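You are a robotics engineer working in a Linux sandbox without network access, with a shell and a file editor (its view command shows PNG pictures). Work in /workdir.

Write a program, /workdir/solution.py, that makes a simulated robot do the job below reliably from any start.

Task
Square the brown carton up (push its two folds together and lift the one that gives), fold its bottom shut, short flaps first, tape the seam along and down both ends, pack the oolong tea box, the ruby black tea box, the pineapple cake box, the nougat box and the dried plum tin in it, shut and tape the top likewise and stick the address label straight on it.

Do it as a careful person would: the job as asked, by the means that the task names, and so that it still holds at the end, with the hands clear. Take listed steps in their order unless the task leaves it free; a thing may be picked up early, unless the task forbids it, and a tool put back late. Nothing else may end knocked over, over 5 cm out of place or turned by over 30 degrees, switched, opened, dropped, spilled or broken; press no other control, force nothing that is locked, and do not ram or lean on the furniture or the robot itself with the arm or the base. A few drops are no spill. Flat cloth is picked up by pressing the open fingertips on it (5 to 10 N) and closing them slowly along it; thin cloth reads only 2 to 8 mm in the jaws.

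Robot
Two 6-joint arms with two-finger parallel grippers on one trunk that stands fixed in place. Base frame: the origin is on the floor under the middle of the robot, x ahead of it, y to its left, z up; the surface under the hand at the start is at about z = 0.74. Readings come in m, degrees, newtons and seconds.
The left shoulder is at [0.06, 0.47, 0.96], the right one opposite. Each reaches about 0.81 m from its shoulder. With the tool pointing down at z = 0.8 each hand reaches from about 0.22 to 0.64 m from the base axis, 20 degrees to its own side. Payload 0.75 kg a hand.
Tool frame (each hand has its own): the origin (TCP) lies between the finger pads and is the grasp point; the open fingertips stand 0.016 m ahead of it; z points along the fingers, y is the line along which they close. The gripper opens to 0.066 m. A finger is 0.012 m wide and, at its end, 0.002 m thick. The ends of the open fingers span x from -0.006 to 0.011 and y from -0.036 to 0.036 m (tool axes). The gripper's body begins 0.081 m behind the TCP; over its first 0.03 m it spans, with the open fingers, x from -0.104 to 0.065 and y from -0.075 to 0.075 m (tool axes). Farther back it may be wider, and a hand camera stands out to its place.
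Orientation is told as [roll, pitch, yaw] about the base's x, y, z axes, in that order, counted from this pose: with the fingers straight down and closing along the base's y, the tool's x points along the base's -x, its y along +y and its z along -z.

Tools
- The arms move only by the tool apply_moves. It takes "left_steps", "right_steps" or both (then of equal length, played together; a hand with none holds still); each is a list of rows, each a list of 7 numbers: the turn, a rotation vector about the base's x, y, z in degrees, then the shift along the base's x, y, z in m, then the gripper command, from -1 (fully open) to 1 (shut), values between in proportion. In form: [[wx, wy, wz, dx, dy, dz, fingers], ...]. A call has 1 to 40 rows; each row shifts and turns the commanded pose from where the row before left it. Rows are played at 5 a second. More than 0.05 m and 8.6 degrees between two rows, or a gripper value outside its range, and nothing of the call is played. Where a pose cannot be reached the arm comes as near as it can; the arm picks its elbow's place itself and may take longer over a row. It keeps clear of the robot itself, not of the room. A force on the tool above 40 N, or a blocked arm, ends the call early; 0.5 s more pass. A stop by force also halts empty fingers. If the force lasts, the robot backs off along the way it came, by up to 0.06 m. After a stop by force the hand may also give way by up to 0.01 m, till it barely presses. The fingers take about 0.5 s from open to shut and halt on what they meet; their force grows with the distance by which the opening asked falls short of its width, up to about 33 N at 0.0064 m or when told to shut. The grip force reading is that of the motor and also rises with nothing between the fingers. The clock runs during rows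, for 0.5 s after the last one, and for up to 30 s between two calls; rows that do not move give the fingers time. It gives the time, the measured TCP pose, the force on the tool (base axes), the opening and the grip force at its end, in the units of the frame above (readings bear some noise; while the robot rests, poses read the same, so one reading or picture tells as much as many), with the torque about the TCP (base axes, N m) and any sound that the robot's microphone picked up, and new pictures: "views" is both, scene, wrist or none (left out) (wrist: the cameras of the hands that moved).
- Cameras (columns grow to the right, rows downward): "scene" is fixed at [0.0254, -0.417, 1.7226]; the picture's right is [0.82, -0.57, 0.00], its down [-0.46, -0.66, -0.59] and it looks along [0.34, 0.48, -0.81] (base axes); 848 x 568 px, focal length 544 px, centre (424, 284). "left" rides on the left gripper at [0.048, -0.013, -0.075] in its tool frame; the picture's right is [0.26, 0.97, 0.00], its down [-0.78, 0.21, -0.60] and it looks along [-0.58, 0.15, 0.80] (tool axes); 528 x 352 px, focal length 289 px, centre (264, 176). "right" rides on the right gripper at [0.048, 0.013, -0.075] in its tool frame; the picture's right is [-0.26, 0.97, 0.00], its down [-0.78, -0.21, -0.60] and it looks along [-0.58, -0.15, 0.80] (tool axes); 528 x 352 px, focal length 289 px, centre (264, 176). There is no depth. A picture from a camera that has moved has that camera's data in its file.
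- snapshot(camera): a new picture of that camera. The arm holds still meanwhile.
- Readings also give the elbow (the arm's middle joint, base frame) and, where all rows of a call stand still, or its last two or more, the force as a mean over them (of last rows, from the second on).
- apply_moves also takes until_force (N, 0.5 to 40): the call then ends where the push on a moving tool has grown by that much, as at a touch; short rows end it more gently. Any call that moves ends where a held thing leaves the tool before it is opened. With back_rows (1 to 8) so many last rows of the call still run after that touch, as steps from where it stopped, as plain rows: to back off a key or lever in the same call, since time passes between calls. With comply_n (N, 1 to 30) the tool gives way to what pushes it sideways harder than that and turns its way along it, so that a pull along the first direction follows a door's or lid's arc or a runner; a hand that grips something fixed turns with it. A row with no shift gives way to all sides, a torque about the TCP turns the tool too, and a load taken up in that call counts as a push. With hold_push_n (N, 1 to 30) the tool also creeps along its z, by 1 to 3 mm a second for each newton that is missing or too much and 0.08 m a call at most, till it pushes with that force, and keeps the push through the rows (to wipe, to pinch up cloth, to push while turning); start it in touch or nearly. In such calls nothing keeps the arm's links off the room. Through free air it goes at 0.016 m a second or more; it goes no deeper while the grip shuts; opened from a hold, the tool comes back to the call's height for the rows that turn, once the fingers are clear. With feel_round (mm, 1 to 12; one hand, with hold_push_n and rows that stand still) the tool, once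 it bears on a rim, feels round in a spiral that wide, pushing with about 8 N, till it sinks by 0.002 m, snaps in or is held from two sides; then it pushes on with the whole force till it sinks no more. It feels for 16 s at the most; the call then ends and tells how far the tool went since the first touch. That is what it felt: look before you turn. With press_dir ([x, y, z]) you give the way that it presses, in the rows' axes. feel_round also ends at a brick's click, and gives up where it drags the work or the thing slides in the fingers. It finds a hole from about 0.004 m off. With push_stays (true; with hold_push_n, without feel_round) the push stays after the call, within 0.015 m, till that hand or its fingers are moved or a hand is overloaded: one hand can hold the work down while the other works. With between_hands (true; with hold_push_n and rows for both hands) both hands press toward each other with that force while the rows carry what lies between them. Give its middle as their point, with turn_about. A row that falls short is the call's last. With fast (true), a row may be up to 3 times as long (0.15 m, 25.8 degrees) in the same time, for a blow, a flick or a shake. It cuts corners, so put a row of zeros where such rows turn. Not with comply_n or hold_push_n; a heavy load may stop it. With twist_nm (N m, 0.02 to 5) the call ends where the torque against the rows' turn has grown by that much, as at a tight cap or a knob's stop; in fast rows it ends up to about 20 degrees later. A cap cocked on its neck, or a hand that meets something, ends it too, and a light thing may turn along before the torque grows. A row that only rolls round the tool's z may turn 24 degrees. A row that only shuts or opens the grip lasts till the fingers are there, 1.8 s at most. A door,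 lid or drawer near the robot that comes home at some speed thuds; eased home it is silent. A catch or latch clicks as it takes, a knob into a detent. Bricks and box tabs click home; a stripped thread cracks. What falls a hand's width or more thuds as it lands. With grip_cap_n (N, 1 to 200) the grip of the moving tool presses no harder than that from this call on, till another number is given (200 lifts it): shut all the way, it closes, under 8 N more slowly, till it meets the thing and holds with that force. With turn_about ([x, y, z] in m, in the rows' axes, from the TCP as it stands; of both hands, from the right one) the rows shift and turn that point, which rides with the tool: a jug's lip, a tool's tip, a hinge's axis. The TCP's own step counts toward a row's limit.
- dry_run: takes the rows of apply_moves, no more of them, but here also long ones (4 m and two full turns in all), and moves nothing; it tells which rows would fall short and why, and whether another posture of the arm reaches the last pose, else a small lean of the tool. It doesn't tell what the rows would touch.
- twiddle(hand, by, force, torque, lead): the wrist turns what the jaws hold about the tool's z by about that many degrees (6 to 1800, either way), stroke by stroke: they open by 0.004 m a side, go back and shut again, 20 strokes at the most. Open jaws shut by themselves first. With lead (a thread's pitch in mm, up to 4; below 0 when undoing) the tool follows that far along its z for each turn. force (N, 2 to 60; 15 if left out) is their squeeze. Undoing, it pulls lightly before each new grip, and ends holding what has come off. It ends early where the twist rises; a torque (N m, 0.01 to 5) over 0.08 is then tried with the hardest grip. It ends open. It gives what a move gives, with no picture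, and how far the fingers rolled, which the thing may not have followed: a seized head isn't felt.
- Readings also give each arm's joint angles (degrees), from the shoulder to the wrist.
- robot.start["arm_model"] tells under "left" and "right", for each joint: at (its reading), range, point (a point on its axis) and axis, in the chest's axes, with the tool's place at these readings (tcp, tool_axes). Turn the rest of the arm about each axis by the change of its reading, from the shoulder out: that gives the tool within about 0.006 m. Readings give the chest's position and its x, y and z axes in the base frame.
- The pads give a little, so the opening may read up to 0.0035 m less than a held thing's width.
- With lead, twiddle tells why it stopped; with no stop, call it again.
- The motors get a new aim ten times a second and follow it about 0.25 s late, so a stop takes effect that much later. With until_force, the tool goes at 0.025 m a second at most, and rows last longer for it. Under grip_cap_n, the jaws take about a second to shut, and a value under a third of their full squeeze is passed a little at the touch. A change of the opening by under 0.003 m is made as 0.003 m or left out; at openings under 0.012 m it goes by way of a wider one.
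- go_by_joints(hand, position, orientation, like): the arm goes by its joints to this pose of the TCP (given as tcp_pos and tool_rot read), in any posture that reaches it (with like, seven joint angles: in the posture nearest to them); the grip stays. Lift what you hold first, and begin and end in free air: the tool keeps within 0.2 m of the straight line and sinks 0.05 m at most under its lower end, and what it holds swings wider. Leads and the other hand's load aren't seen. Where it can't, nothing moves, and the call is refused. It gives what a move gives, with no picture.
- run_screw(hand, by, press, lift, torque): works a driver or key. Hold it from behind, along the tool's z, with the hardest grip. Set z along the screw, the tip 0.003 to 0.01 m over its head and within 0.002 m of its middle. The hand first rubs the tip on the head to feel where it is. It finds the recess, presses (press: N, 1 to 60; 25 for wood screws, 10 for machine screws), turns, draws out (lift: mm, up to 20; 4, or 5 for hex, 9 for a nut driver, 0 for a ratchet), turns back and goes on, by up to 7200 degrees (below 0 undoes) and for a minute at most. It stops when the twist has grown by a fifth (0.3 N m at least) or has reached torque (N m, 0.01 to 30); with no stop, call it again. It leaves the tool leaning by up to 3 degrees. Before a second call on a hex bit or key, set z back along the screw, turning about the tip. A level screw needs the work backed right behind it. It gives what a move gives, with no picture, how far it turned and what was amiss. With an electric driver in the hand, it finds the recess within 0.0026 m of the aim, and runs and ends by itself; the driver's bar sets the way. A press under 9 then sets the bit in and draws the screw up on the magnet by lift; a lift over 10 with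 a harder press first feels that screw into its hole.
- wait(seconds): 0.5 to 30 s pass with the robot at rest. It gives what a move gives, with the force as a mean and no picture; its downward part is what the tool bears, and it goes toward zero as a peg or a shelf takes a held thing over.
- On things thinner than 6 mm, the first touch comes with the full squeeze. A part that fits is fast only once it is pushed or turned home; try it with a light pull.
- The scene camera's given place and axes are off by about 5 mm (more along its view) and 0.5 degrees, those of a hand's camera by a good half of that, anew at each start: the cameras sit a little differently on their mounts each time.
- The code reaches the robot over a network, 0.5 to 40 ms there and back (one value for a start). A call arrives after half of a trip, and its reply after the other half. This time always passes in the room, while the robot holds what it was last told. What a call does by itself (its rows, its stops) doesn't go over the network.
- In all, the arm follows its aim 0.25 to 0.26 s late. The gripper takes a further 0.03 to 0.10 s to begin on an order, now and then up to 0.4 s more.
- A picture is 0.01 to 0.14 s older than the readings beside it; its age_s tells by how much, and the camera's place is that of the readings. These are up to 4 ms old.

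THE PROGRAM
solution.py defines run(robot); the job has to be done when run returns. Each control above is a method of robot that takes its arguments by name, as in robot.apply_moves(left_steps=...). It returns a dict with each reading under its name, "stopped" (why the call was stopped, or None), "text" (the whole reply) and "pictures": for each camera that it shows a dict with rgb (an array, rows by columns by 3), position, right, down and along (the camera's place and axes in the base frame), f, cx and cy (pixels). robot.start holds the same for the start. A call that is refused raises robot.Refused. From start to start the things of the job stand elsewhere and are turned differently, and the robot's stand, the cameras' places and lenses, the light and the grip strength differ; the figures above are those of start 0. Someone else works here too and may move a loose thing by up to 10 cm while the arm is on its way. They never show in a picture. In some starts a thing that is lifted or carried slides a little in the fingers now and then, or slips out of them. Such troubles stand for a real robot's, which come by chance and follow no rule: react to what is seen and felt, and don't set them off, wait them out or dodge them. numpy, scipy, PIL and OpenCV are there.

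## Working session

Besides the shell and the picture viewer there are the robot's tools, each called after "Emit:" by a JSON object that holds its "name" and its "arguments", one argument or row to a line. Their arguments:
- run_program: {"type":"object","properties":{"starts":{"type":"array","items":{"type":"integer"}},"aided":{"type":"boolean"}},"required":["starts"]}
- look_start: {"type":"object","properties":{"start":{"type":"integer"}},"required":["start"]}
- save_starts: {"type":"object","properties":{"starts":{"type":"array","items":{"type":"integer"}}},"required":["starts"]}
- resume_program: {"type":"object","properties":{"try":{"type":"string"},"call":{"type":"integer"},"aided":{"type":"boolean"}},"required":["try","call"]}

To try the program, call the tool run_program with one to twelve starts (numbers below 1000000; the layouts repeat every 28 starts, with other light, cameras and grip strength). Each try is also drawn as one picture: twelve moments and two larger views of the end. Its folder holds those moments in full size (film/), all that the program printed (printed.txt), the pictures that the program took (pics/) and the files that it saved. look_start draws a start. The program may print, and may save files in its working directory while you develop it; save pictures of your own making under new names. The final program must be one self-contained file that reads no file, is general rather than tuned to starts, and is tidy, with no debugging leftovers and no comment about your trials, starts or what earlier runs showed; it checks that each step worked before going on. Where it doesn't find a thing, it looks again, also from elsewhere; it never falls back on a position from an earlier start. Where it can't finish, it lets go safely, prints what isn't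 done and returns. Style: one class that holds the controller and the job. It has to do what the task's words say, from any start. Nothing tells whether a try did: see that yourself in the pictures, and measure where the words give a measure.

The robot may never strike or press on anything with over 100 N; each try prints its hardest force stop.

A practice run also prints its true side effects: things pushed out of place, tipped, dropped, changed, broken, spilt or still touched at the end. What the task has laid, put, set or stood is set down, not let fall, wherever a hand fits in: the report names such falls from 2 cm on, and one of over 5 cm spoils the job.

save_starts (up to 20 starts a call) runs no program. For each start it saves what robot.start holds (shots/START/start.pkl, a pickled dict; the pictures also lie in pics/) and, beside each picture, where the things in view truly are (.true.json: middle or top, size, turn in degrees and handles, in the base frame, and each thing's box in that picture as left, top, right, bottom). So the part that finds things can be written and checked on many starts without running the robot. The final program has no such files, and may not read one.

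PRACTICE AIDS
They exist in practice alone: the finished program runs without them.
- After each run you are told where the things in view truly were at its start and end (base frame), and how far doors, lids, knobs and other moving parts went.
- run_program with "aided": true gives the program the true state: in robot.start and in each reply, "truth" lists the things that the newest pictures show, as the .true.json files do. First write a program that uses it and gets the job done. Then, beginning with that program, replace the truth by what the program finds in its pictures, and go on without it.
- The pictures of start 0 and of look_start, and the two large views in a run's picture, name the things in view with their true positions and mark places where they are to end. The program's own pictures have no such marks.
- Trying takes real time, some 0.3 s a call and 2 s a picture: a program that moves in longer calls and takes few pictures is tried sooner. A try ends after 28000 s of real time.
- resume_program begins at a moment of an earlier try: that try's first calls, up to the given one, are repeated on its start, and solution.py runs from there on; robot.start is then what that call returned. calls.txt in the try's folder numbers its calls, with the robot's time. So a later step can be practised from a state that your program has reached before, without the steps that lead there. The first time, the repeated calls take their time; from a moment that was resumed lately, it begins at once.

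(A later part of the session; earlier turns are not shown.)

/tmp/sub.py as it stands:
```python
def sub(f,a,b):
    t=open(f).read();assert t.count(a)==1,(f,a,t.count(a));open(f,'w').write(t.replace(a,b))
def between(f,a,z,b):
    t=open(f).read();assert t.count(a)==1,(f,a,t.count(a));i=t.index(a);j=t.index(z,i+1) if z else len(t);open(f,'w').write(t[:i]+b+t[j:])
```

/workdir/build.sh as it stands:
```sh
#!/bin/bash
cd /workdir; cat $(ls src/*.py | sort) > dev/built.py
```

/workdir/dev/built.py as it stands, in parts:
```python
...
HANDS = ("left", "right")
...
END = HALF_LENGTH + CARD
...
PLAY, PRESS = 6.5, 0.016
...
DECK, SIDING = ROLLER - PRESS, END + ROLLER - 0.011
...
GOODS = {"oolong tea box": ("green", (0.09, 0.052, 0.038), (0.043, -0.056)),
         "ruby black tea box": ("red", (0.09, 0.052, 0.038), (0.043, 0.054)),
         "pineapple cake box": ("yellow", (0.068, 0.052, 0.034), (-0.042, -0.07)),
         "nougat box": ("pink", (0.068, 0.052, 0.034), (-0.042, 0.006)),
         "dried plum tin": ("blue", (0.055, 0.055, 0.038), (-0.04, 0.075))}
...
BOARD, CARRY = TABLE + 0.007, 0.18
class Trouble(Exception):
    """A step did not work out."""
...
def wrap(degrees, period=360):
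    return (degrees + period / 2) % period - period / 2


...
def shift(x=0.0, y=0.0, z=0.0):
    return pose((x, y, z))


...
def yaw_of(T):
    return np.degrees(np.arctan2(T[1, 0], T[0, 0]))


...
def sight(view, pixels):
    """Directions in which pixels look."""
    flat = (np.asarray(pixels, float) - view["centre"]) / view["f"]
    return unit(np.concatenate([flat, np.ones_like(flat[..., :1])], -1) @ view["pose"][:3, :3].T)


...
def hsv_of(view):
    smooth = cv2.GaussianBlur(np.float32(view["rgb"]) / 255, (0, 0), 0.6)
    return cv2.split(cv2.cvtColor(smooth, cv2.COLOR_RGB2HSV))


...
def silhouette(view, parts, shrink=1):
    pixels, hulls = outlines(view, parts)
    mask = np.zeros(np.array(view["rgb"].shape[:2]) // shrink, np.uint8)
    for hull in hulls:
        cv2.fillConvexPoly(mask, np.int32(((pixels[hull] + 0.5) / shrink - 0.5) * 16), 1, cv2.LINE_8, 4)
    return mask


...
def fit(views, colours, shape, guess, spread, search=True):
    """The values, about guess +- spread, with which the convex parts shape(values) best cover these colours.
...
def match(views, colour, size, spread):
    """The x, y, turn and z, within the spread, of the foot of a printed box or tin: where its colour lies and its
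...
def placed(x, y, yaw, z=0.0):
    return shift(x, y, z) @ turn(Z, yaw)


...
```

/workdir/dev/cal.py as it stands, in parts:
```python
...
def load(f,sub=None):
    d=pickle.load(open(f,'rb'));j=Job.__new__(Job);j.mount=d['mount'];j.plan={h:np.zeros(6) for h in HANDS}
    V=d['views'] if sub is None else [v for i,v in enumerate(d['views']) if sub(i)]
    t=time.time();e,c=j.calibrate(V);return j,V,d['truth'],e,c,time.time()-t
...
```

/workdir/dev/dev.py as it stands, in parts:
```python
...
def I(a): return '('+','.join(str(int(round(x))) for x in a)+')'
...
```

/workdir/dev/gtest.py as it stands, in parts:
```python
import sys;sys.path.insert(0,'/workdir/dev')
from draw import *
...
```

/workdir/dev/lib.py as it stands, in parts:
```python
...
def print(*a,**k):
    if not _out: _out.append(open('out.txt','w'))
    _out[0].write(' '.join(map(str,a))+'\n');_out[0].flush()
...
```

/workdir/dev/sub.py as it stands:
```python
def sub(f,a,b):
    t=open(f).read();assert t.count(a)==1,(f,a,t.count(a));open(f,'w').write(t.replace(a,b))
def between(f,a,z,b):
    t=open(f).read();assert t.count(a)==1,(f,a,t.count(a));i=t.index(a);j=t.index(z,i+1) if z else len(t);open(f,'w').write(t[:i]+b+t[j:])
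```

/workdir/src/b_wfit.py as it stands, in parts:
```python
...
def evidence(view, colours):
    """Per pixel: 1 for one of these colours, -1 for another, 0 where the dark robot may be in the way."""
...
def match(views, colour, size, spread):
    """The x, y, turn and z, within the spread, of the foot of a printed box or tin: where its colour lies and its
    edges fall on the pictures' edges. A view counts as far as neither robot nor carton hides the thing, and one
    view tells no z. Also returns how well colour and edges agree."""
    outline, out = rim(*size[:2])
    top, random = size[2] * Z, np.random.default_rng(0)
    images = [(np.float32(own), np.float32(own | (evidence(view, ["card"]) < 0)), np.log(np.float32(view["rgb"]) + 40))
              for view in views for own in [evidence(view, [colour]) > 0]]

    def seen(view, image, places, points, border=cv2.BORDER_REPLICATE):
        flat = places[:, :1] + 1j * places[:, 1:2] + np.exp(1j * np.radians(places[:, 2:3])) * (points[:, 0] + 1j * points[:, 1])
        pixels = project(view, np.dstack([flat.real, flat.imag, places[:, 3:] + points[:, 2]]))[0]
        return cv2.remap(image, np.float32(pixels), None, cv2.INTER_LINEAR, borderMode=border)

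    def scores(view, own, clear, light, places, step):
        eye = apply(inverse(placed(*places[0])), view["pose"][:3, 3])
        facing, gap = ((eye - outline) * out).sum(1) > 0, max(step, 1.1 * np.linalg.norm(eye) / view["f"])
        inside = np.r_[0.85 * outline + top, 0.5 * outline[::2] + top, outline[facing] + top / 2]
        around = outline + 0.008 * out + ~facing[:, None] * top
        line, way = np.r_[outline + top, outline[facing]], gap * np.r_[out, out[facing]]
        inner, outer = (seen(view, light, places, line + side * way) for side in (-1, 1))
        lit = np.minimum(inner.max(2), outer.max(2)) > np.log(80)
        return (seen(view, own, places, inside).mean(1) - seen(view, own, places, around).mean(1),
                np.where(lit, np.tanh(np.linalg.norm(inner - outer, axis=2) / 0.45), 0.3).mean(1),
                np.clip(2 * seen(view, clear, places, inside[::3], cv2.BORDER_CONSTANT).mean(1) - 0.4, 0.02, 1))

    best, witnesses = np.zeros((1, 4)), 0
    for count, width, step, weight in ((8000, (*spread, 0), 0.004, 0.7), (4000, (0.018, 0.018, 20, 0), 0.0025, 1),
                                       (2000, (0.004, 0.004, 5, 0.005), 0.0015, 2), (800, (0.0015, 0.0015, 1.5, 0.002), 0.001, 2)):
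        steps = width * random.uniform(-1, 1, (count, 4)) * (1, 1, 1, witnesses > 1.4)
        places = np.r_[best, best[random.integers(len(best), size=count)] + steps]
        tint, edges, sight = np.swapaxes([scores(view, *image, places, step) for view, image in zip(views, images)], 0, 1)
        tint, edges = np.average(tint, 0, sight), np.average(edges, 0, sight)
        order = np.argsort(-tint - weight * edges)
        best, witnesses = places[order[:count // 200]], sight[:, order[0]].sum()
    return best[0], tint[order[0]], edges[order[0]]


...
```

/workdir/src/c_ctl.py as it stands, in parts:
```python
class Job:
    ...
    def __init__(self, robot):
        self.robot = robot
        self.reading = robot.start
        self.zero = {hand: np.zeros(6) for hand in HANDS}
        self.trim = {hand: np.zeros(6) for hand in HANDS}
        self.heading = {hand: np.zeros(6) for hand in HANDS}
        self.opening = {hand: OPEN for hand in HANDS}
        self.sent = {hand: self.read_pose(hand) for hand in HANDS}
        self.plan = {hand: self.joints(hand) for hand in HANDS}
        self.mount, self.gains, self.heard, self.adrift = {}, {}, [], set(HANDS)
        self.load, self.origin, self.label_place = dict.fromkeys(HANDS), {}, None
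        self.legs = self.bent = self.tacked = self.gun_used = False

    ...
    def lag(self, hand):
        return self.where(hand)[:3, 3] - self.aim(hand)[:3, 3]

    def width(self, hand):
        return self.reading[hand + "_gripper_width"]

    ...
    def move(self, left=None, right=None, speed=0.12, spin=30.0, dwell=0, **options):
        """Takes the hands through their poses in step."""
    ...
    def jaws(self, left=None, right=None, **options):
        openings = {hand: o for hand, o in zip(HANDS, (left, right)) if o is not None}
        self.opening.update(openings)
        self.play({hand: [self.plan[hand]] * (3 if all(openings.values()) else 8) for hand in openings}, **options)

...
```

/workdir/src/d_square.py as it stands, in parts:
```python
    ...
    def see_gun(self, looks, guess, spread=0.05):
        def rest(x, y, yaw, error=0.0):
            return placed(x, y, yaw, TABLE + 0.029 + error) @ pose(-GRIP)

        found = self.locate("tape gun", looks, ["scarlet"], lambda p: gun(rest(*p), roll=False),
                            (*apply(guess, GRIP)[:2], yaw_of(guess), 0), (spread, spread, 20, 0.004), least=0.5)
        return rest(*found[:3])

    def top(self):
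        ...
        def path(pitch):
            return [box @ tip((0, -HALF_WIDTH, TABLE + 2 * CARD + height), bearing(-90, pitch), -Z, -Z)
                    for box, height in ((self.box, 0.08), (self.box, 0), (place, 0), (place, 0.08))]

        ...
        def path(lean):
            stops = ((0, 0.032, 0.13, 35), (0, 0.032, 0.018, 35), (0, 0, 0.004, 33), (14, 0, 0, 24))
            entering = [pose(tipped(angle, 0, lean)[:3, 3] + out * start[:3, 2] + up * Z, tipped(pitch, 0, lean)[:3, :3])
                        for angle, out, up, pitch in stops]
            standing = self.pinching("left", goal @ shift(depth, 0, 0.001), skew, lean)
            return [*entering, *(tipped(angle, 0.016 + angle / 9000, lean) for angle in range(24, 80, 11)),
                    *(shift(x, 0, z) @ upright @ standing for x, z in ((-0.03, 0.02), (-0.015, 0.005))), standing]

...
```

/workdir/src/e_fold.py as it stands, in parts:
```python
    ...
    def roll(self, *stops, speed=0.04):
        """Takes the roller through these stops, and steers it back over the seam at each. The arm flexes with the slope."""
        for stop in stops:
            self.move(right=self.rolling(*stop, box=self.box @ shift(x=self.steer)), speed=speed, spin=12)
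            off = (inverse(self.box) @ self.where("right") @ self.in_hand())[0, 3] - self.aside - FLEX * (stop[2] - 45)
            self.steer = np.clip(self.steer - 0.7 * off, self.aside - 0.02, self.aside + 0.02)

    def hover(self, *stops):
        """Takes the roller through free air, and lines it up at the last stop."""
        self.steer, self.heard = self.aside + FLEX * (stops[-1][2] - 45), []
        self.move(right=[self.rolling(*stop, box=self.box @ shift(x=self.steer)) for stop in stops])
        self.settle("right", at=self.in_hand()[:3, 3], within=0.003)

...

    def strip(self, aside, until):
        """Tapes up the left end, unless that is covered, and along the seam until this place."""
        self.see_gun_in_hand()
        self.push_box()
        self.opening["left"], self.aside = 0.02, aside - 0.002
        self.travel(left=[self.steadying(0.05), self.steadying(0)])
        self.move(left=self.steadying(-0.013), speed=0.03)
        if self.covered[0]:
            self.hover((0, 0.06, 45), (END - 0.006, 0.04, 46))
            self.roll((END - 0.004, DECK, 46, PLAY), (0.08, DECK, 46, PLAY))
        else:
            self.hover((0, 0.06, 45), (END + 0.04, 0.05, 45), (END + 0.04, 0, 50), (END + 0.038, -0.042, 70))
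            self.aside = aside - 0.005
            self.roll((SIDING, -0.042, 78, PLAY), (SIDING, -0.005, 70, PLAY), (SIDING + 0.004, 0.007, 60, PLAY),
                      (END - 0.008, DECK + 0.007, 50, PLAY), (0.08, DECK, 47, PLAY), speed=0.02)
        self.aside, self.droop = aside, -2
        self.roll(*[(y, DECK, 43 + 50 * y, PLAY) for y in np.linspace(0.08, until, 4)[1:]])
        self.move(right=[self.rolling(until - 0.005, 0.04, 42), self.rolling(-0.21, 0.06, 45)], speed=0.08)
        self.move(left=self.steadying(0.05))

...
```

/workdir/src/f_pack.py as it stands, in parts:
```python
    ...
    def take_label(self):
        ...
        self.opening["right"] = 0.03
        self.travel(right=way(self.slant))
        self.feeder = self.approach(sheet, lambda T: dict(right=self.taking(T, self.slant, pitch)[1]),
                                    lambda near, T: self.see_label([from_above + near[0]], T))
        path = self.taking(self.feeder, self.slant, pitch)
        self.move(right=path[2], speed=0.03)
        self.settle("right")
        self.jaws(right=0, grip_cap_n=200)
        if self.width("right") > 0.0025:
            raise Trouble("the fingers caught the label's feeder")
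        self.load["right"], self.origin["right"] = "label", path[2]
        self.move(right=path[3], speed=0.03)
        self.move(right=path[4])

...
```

View /workdir/runs/105_start125/film.png

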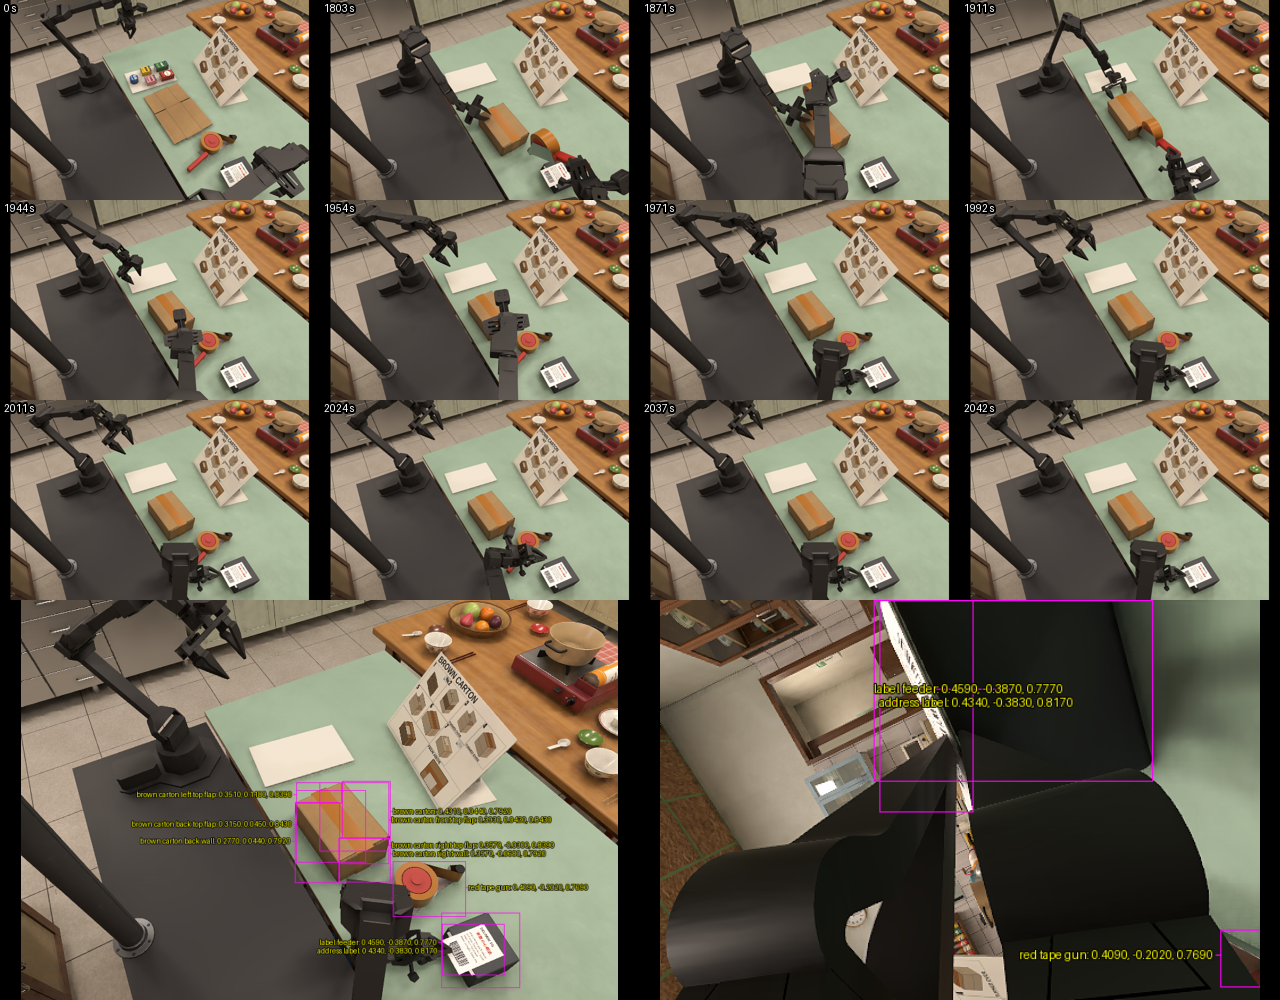

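```bash
cd /workdir; cat dev/gtest.py; cat > /tmp/p2.py <<'EOF'
import sys; sys.path.insert(0,'/workdir/dev')
from sub import *
sub('src/f_pack.py','''        if self.width("right") > 0.0025:
            raise Trouble("the fingers caught the label's feeder")
''','''        self.move(right=shift(z=0.035) @ path[2], speed=0.03)
        if self.width("right") > 0.0018 and self.lag("right")[2] < -0.008:
            self.move(right=path[2], speed=0.03)
            self.jaws(right=0.03)
            raise Trouble("the fingers caught the label's feeder")
''')
sub('src/d_square.py','''        return rest(*found[:3])
''','''        self.height_errors.append(found[3])
        return rest(*found[:3])
''')
sub('src/c_ctl.py','''self.load, self.origin, self.label_place = dict.fromkeys(HANDS), {}, None''','''self.load, self.origin, self.label_place, self.height_errors = dict.fromkeys(HANDS), {}, None, []''')
sub('src/e_fold.py','''            self.hover((0, 0.06, 45), (END + 0.04, 0.05, 45), (END + 0.04, 0, 50), (END + 0.038, -0.042, 70))
            self.aside = aside - 0.005
            self.roll((SIDING, -0.042, 78, PLAY), (SIDING, -0.005, 70, PLAY), (SIDING + 0.004, 0.007, 60, PLAY),
                      (END - 0.008, DECK + 0.007, 50, PLAY), (0.08, DECK, 47, PLAY), speed=0.02)
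''','''            aside += self.start_on_left_end(aside)
            self.aside = aside - 0.005
            self.roll((SIDING, -0.005, 70, PLAY), (SIDING + 0.004, 0.007, 60, PLAY),
                      (END - 0.008, DECK + 0.007, 50, PLAY), (0.08, DECK, 47, PLAY), speed=0.02)
''')
sub('src/e_fold.py','''    def strip(self, aside, until):''','''    def start_on_left_end(self, aside):
        """Presses the roller on the left end, above its middle, until the tape is heard to take. Returns how far aside that was."""
        way, height = [(0, 0.06, 45), (END + 0.04, 0.05, 45), (END + 0.04, 0, 50)], np.median(self.height_errors) - 0.042
        for more, up, deeper in ((0, 0, 0), (0.008, 0.004, 0.004), (-0.008, 0.004, 0.004), (0, 0.007, 0.005)):
            self.aside = aside + more - 0.002
            self.hover(*way, (END + 0.038, height + up, 70))
            self.aside, way = self.aside - 0.003, []
            self.roll((SIDING - deeper, height + up, 78, PLAY), speed=0.02)
            if "rip" in self.heard:
                break
        return more

    def strip(self, aside, until):''')
EOF
python /tmp/p2.py && ./build.sh; grep -n -B1 -A6 "def hover" src/e_fold.py
```

```text
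import sys;sys.path.insert(0,'/workdir/dev')
from draw import *
import built
def shape(n,p):
    l,w,h=GOODS[n][1];return moved(placed(*p,.747),[drum(0,0,l/2,(0,h)) if 'tin' in n else block((-l/2,l/2),(-.026,.026),(0,h))])
DS={s:pickle.load(open(f'/workdir/runs/085_start{s}/goods.pkl','rb')) for s in (1,2,3,5,9,16)}
OFF={1:(3,0),2:(2,1),3:(-8,6),5:(3,-1),9:(-6,2),16:(0,1)}
def test(sel,spread,off,ims=None,starts=DS):
    for s in starts:
        D=DS[s];o=f'{s:2d} '
        for n in GOODS:
            t=D['truth'][n];tr=vec(*(t['centre'][:2]+vec(*OFF[s])/1000),wrap(t['yaw']+90,180));views=[D[k] for k in sel(n)]
            p,c,q=built.match(views,*GOODS[n][:2],(*(tr+off),BOARD),(*spread,0));e=p-(*tr,BOARD);e[2]=wrap(e[2],180)*('tin' not in n)
            o+=f'{I(e*(1000,1000,1,1000)):14s} {c:.2f} {q:.2f} | '
            if ims is not None: overlay(views,shape(n,p),None,add=ims,w=200,pad=12)
        print(o)
if __name__=='__main__':
    print('coarse');test(lambda n:['scene',('all',0)],(.2,.2,40),vec(.05,-.06,10))
    print('two close');test(lambda n:[(n,0),(n,1)],(.03,.03,20),vec(.005,-.006,3))
    print('one close+scene');test(lambda n:[(n,0),'scene'],(.1,.1,30),vec(.005,-.006,3))
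183-
184:    def hover(self, *stops):
185-        """Takes the roller through free air, and lines it up at the last stop."""
186-        self.steer, self.heard = self.aside + FLEX * (stops[-1][2] - 45), []
187-        self.move(right=[self.rolling(*stop, box=self.box @ shift(x=self.steer)) for stop in stops])
188-        self.settle("right", at=self.in_hand()[:3, 3], within=0.003)
189-
190-    def behind(self, gap, height=-0.05, box=None):
```

```bash
cd /workdir; cat > dev/gt2.py <<'EOF'
"""gt2.py part : reruns saved goods matches against the truth"""
import sys,glob,re,importlib;sys.path.insert(0,'/workdir/dev')
from dev import *
import built
part=int(sys.argv[1]);NAME={v[0]:k for k,v in GOODS.items()}
cases=[]
for d in sorted(sum((glob.glob(f'/workdir/runs/{r}_*') for r in ('096','097','105')),[])):
    try: T=open(d+'/out.txt').read()
    except: continue
    seen={}
    for n,c,k,size in re.findall(r'fit(\d+) (green|red|yellow|pink) n(\d) \((.*?)\)',T):
        if tuple(int(x)/1000 for x in size.split(','))==GOODS[NAME[c]][1] and int(k)>1:
            seen[c]=seen.get(c,0)+1
            if seen[c]<=(9 if '105_start114' in d else 2): cases.append((d,int(n),c,seen[c]))
for d,n,c,k in cases[part::2]:
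    f=pickle.load(open(f'{d}/fit{n:03d}.pkl','rb'));t=f['truth'].get(NAME[c]);F=f['frame']
    if not t: continue
    far=abs(F[2,3]-BOARD)<1e-9 and abs(yaw_of(F))<1e-9
    p,tint,q=built.match(f['views'],c,GOODS[NAME[c]][1],(.22,.22,90) if far else (.11,.11,90))
    def err(p):
        G=F@placed(*p);return np.r_[(G[:2,3]-t['centre'][:2])*1000,wrap(yaw_of(G)-t['yaw']-90,180)]
    e,e0=err(p),err(f['p'])
    print(d[14:],n,c,'far' if far else 'near',I(e0),I(e),f'{tint:.2f} {q:.2f}','BAD0'*int(abs(e0[2])>12 or np.hypot(*e0[:2])>14),'BAD1'*int(abs(e[2])>12 or np.hypot(*e[:2])>14),flush=True)
EOF
python - <<'EOF'
import sys;sys.path.insert(0,'/workdir/dev')
from dev import *
import glob,re
for d,n in (('105_start114',56),('105_start114',41),('105_start125',45)):
    T=open(f'/workdir/runs/{d}/out.txt').read()
    for n,c in re.findall(r'fit(\d+) (green|red|yellow|pink) n2',T)[1:8:3]:
        f=pickle.load(open(f'/workdir/runs/{d}/fit{int(n):03d}.pkl','rb'));v=f['views'][0];h,s,val=hsv_of(v)
        m=(silhouette(v,f['parts'])>0)&(h>190)&(h<270)&(s>.25)
        if m.sum(): print(d,n,c,m.sum(),[np.percentile(x[m],(5,50,95)).round(2) for x in (h,s,val)])
EOF
```

```text
105_start114 42 green 891 [array([201.12, 223.31, 227.47]), array([0.26, 0.36, 0.5 ]), array([0.21, 0.31, 0.39])]
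105_start114 42 green 891 [array([201.12, 223.31, 227.47]), array([0.26, 0.36, 0.5 ]), array([0.21, 0.31, 0.39])]
105_start125 40 green 1028 [array([201.52, 224.85, 229.3 ]), array([0.26, 0.37, 0.48]), array([0.28, 0.33, 0.4 ])]
105_start125 58 yellow 256 [array([228.05, 230.68, 234.63]), array([0.26, 0.32, 0.44]), array([0.34, 0.39, 0.44])]
```

```bash
cd /workdir; cat > /tmp/p3.py <<'EOF'
import sys; sys.path.insert(0,'/workdir/dev')
from sub import *
sub('src/b_wfit.py','''    images = [(np.float32(own), np.float32(own | (evidence(view, ["card"]) < 0)), np.log(np.float32(view["rgb"]) + 40))
              for view in views for own in [evidence(view, [colour]) > 0]]
''','''    images = [(np.float32(own), np.float32(~own & (evidence(view, ["blue"]) > 0)), np.float32(own | (evidence(view, ["card"]) < 0)),
               np.log(np.float32(view["rgb"]) + 40)) for view in views for own in [evidence(view, [colour]) > 0]]
''')
sub('src/b_wfit.py','def scores(view, own, clear, light, places, step):','def scores(view, own, band, clear, light, places, step):')
sub('src/b_wfit.py','''        return (seen(view, own, places, inside).mean(1) - seen(view, own, places, around).mean(1),
''','''        banded = 1 + 1.5 * np.minimum(seen(view, band, places, inside).mean(1), 0.25)
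        return (banded * seen(view, own, places, inside).mean(1) - seen(view, own, places, around).mean(1),
''')
sub('src/b_wfit.py','''    """The x, y, turn and z, within the spread, of the foot of a printed box or tin: where its colour lies and its
    edges fall on the pictures' edges. A view counts as far as neither robot nor carton hides the thing, and one
    view tells no z. Also returns how well colour and edges agree."""''','''    """The x, y, turn and z, within the spread, of the foot of a printed box or tin: where its colour and its brand's
    blue band lie, and its edges fall on the pictures' edges. A view counts as far as neither robot nor carton hides
    the thing, and one view tells no z. Also returns how well colour and edges agree."""''')
EOF
python /tmp/p3.py && ./build.sh; time (OMP_NUM_THREADS=1 python dev/gt2.py 0 > /tmp/g0.txt & OMP_NUM_THREADS=1 python dev/gt2.py 1 > /tmp/g1.txt; wait); cat /tmp/g0.txt /tmp/g1.txt | wc -l; cat /tmp/g0.txt /tmp/g1.txt | grep BAD | sort
```

```text
179
096_start1 50 red far (14,-24,89) (3,0,1) 0.24 0.68 BAD0 
096_start2 55 yellow far (1,-6,-89) (4,2,1) 0.57 0.78 BAD0 
096_start4 57 yellow far (-3,1,0) (-7,-7,-89) 0.61 0.70  BAD1
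097_start41 55 yellow far (2,4,90) (7,-3,0) 0.61 0.82 BAD0 
097_start41 56 yellow near (4,7,-90) (7,-3,1) 0.66 0.73 BAD0 
097_start49 65 pink far (-7,1,2) (-16,-6,-90) 0.47 0.43  BAD1
097_start49 66 pink far (-11,-7,-89) (-11,-7,-89) 0.62 0.51 BAD0 BAD1
105_start114 55 yellow far (-2,7,-89) (-2,7,-90) 0.28 0.67 BAD0 BAD1
105_start114 56 yellow near (-2,-8,-90) (-1,-8,-89) 0.74 0.68 BAD0 BAD1
105_start114 57 yellow near (-2,-8,-89) (2,0,1) 0.78 0.73 BAD0 
105_start114 60 yellow far (-1,8,-89) (-1,8,89) 0.32 0.66 BAD0 BAD1
105_start114 61 yellow near (0,-8,-90) (0,-8,-89) 0.74 0.69 BAD0 BAD1
105_start114 62 yellow near (0,-8,-90) (3,0,1) 0.78 0.80 BAD0 
105_start114 65 yellow far (-1,10,-89) (-1,9,-90) 0.34 0.68 BAD0 BAD1
105_start114 66 yellow near (-2,19,-89) (-1,19,-90) 0.79 0.77 BAD0 BAD1
105_start114 67 yellow near (-1,20,-89) (-1,20,-89) 0.79 0.66 BAD0 BAD1
105_start125 47 red near (15,-26,-1) (15,-26,-1) 0.44 0.64 BAD0 BAD1
real	1m45.991s
user	2m49.421s
sys	0m19.129s
```

```bash
cd /workdir; cat > /tmp/p4.py <<'EOF'
import sys; sys.path.insert(0,'/workdir/dev')
from sub import *
sub('src/b_wfit.py','''        best, witnesses = places[order[:count // 200]], sight[:, order[0]].sum()
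''','''        crosswise = np.abs(wrap(places[order, 2] - places[order[0], 2], 180)) > 45
        best = places[np.r_[order[~crosswise][:count // 300], order[crosswise][:count // 300]]]
        witnesses = sight[:, order[0]].sum()
''')
sub('src/b_wfit.py','''((8000, (*spread, 0), 0.004, 0.7), (4000, (0.018, 0.018, 20, 0), 0.0025, 1),
                                       (2000, (0.004, 0.004, 5, 0.005), 0.0015, 2), (800, (0.0015, 0.0015, 1.5, 0.002), 0.001, 2)):''','''((9000, (*spread, 0), 0.004, 0.7), (7000, (0.018, 0.018, 20, 0), 0.0025, 1),
                                       (4000, (0.004, 0.004, 5, 0.005), 0.0015, 2), (1500, (0.0015, 0.0015, 1.5, 0.002), 0.001, 2)):''')
EOF
python /tmp/p4.py && ./build.sh; time (OMP_NUM_THREADS=1 python dev/gt2.py 0 > /tmp/g0.txt & OMP_NUM_THREADS=1 python dev/gt2.py 1 > /tmp/g1.txt; wait); cat /tmp/g0.txt /tmp/g1.txt | wc -l; cat /tmp/g0.txt /tmp/g1.txt | grep BAD | sort
```

```text
179
096_start1 50 red far (14,-24,89) (3,0,0) 0.24 0.68 BAD0 
096_start2 55 yellow far (1,-6,-89) (4,2,1) 0.58 0.77 BAD0 
096_start4 57 yellow far (-3,1,0) (-6,-8,-89) 0.63 0.69  BAD1
097_start35 64 pink far (1,-3,0) (-2,-1,89) 0.37 0.49  BAD1
097_start41 55 yellow far (2,4,90) (2,4,88) 0.63 0.67 BAD0 BAD1
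097_start41 56 yellow near (4,7,-90) (7,0,0) 0.63 0.79 BAD0 
097_start49 66 pink far (-11,-7,-89) (-11,-7,-88) 0.62 0.50 BAD0 BAD1
105_start114 55 yellow far (-2,7,-89) (-2,7,-88) 0.27 0.65 BAD0 BAD1
105_start114 56 yellow near (-2,-8,-90) (3,1,1) 0.86 0.75 BAD0 
105_start114 57 yellow near (-2,-8,-89) (2,0,0) 0.77 0.77 BAD0 
105_start114 60 yellow far (-1,8,-89) (4,-1,0) 0.29 0.80 BAD0 
105_start114 61 yellow near (0,-8,-90) (3,0,1) 0.83 0.84 BAD0 
105_start114 62 yellow near (0,-8,-90) (3,0,0) 0.78 0.81 BAD0 
105_start114 65 yellow far (-1,10,-89) (-2,10,-88) 0.30 0.68 BAD0 BAD1
105_start114 66 yellow near (-2,19,-89) (-1,19,-89) 0.78 0.78 BAD0 BAD1
105_start114 67 yellow near (-1,20,-89) (-1,19,-89) 0.79 0.65 BAD0 BAD1
105_start125 47 red near (15,-26,-1) (14,-25,-1) 0.46 0.62 BAD0 BAD1
real	2m20.591s
user	3m51.389s
sys	0m24.896s
```

```bash
cd /workdir; ls; wc -l src/*.py dev/built.py; ls runs | tail -20
```

```text
build.sh
crop.py
dev
keep
last.sh
mont.py
pics
runs
shots
show.sh
solution.py
src
start0
v
   257 src/a_head.py
    96 src/b_vision.py
   219 src/b_wfit.py
   305 src/c_ctl.py
   239 src/d_square.py
   320 src/e_fold.py
   268 src/f_pack.py
    49 src/g_work.py
  1753 dev/built.py
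  3506 total
102_start57
103_start114
103_start116
103_start118
103_start121
103_start123
103_start125
103_start128
103_start132
103_start133
103_start135
103_start136
103_start137
104_start114
104_start116
104_start118
104_start133
104_start135
105_start114
105_start125
```

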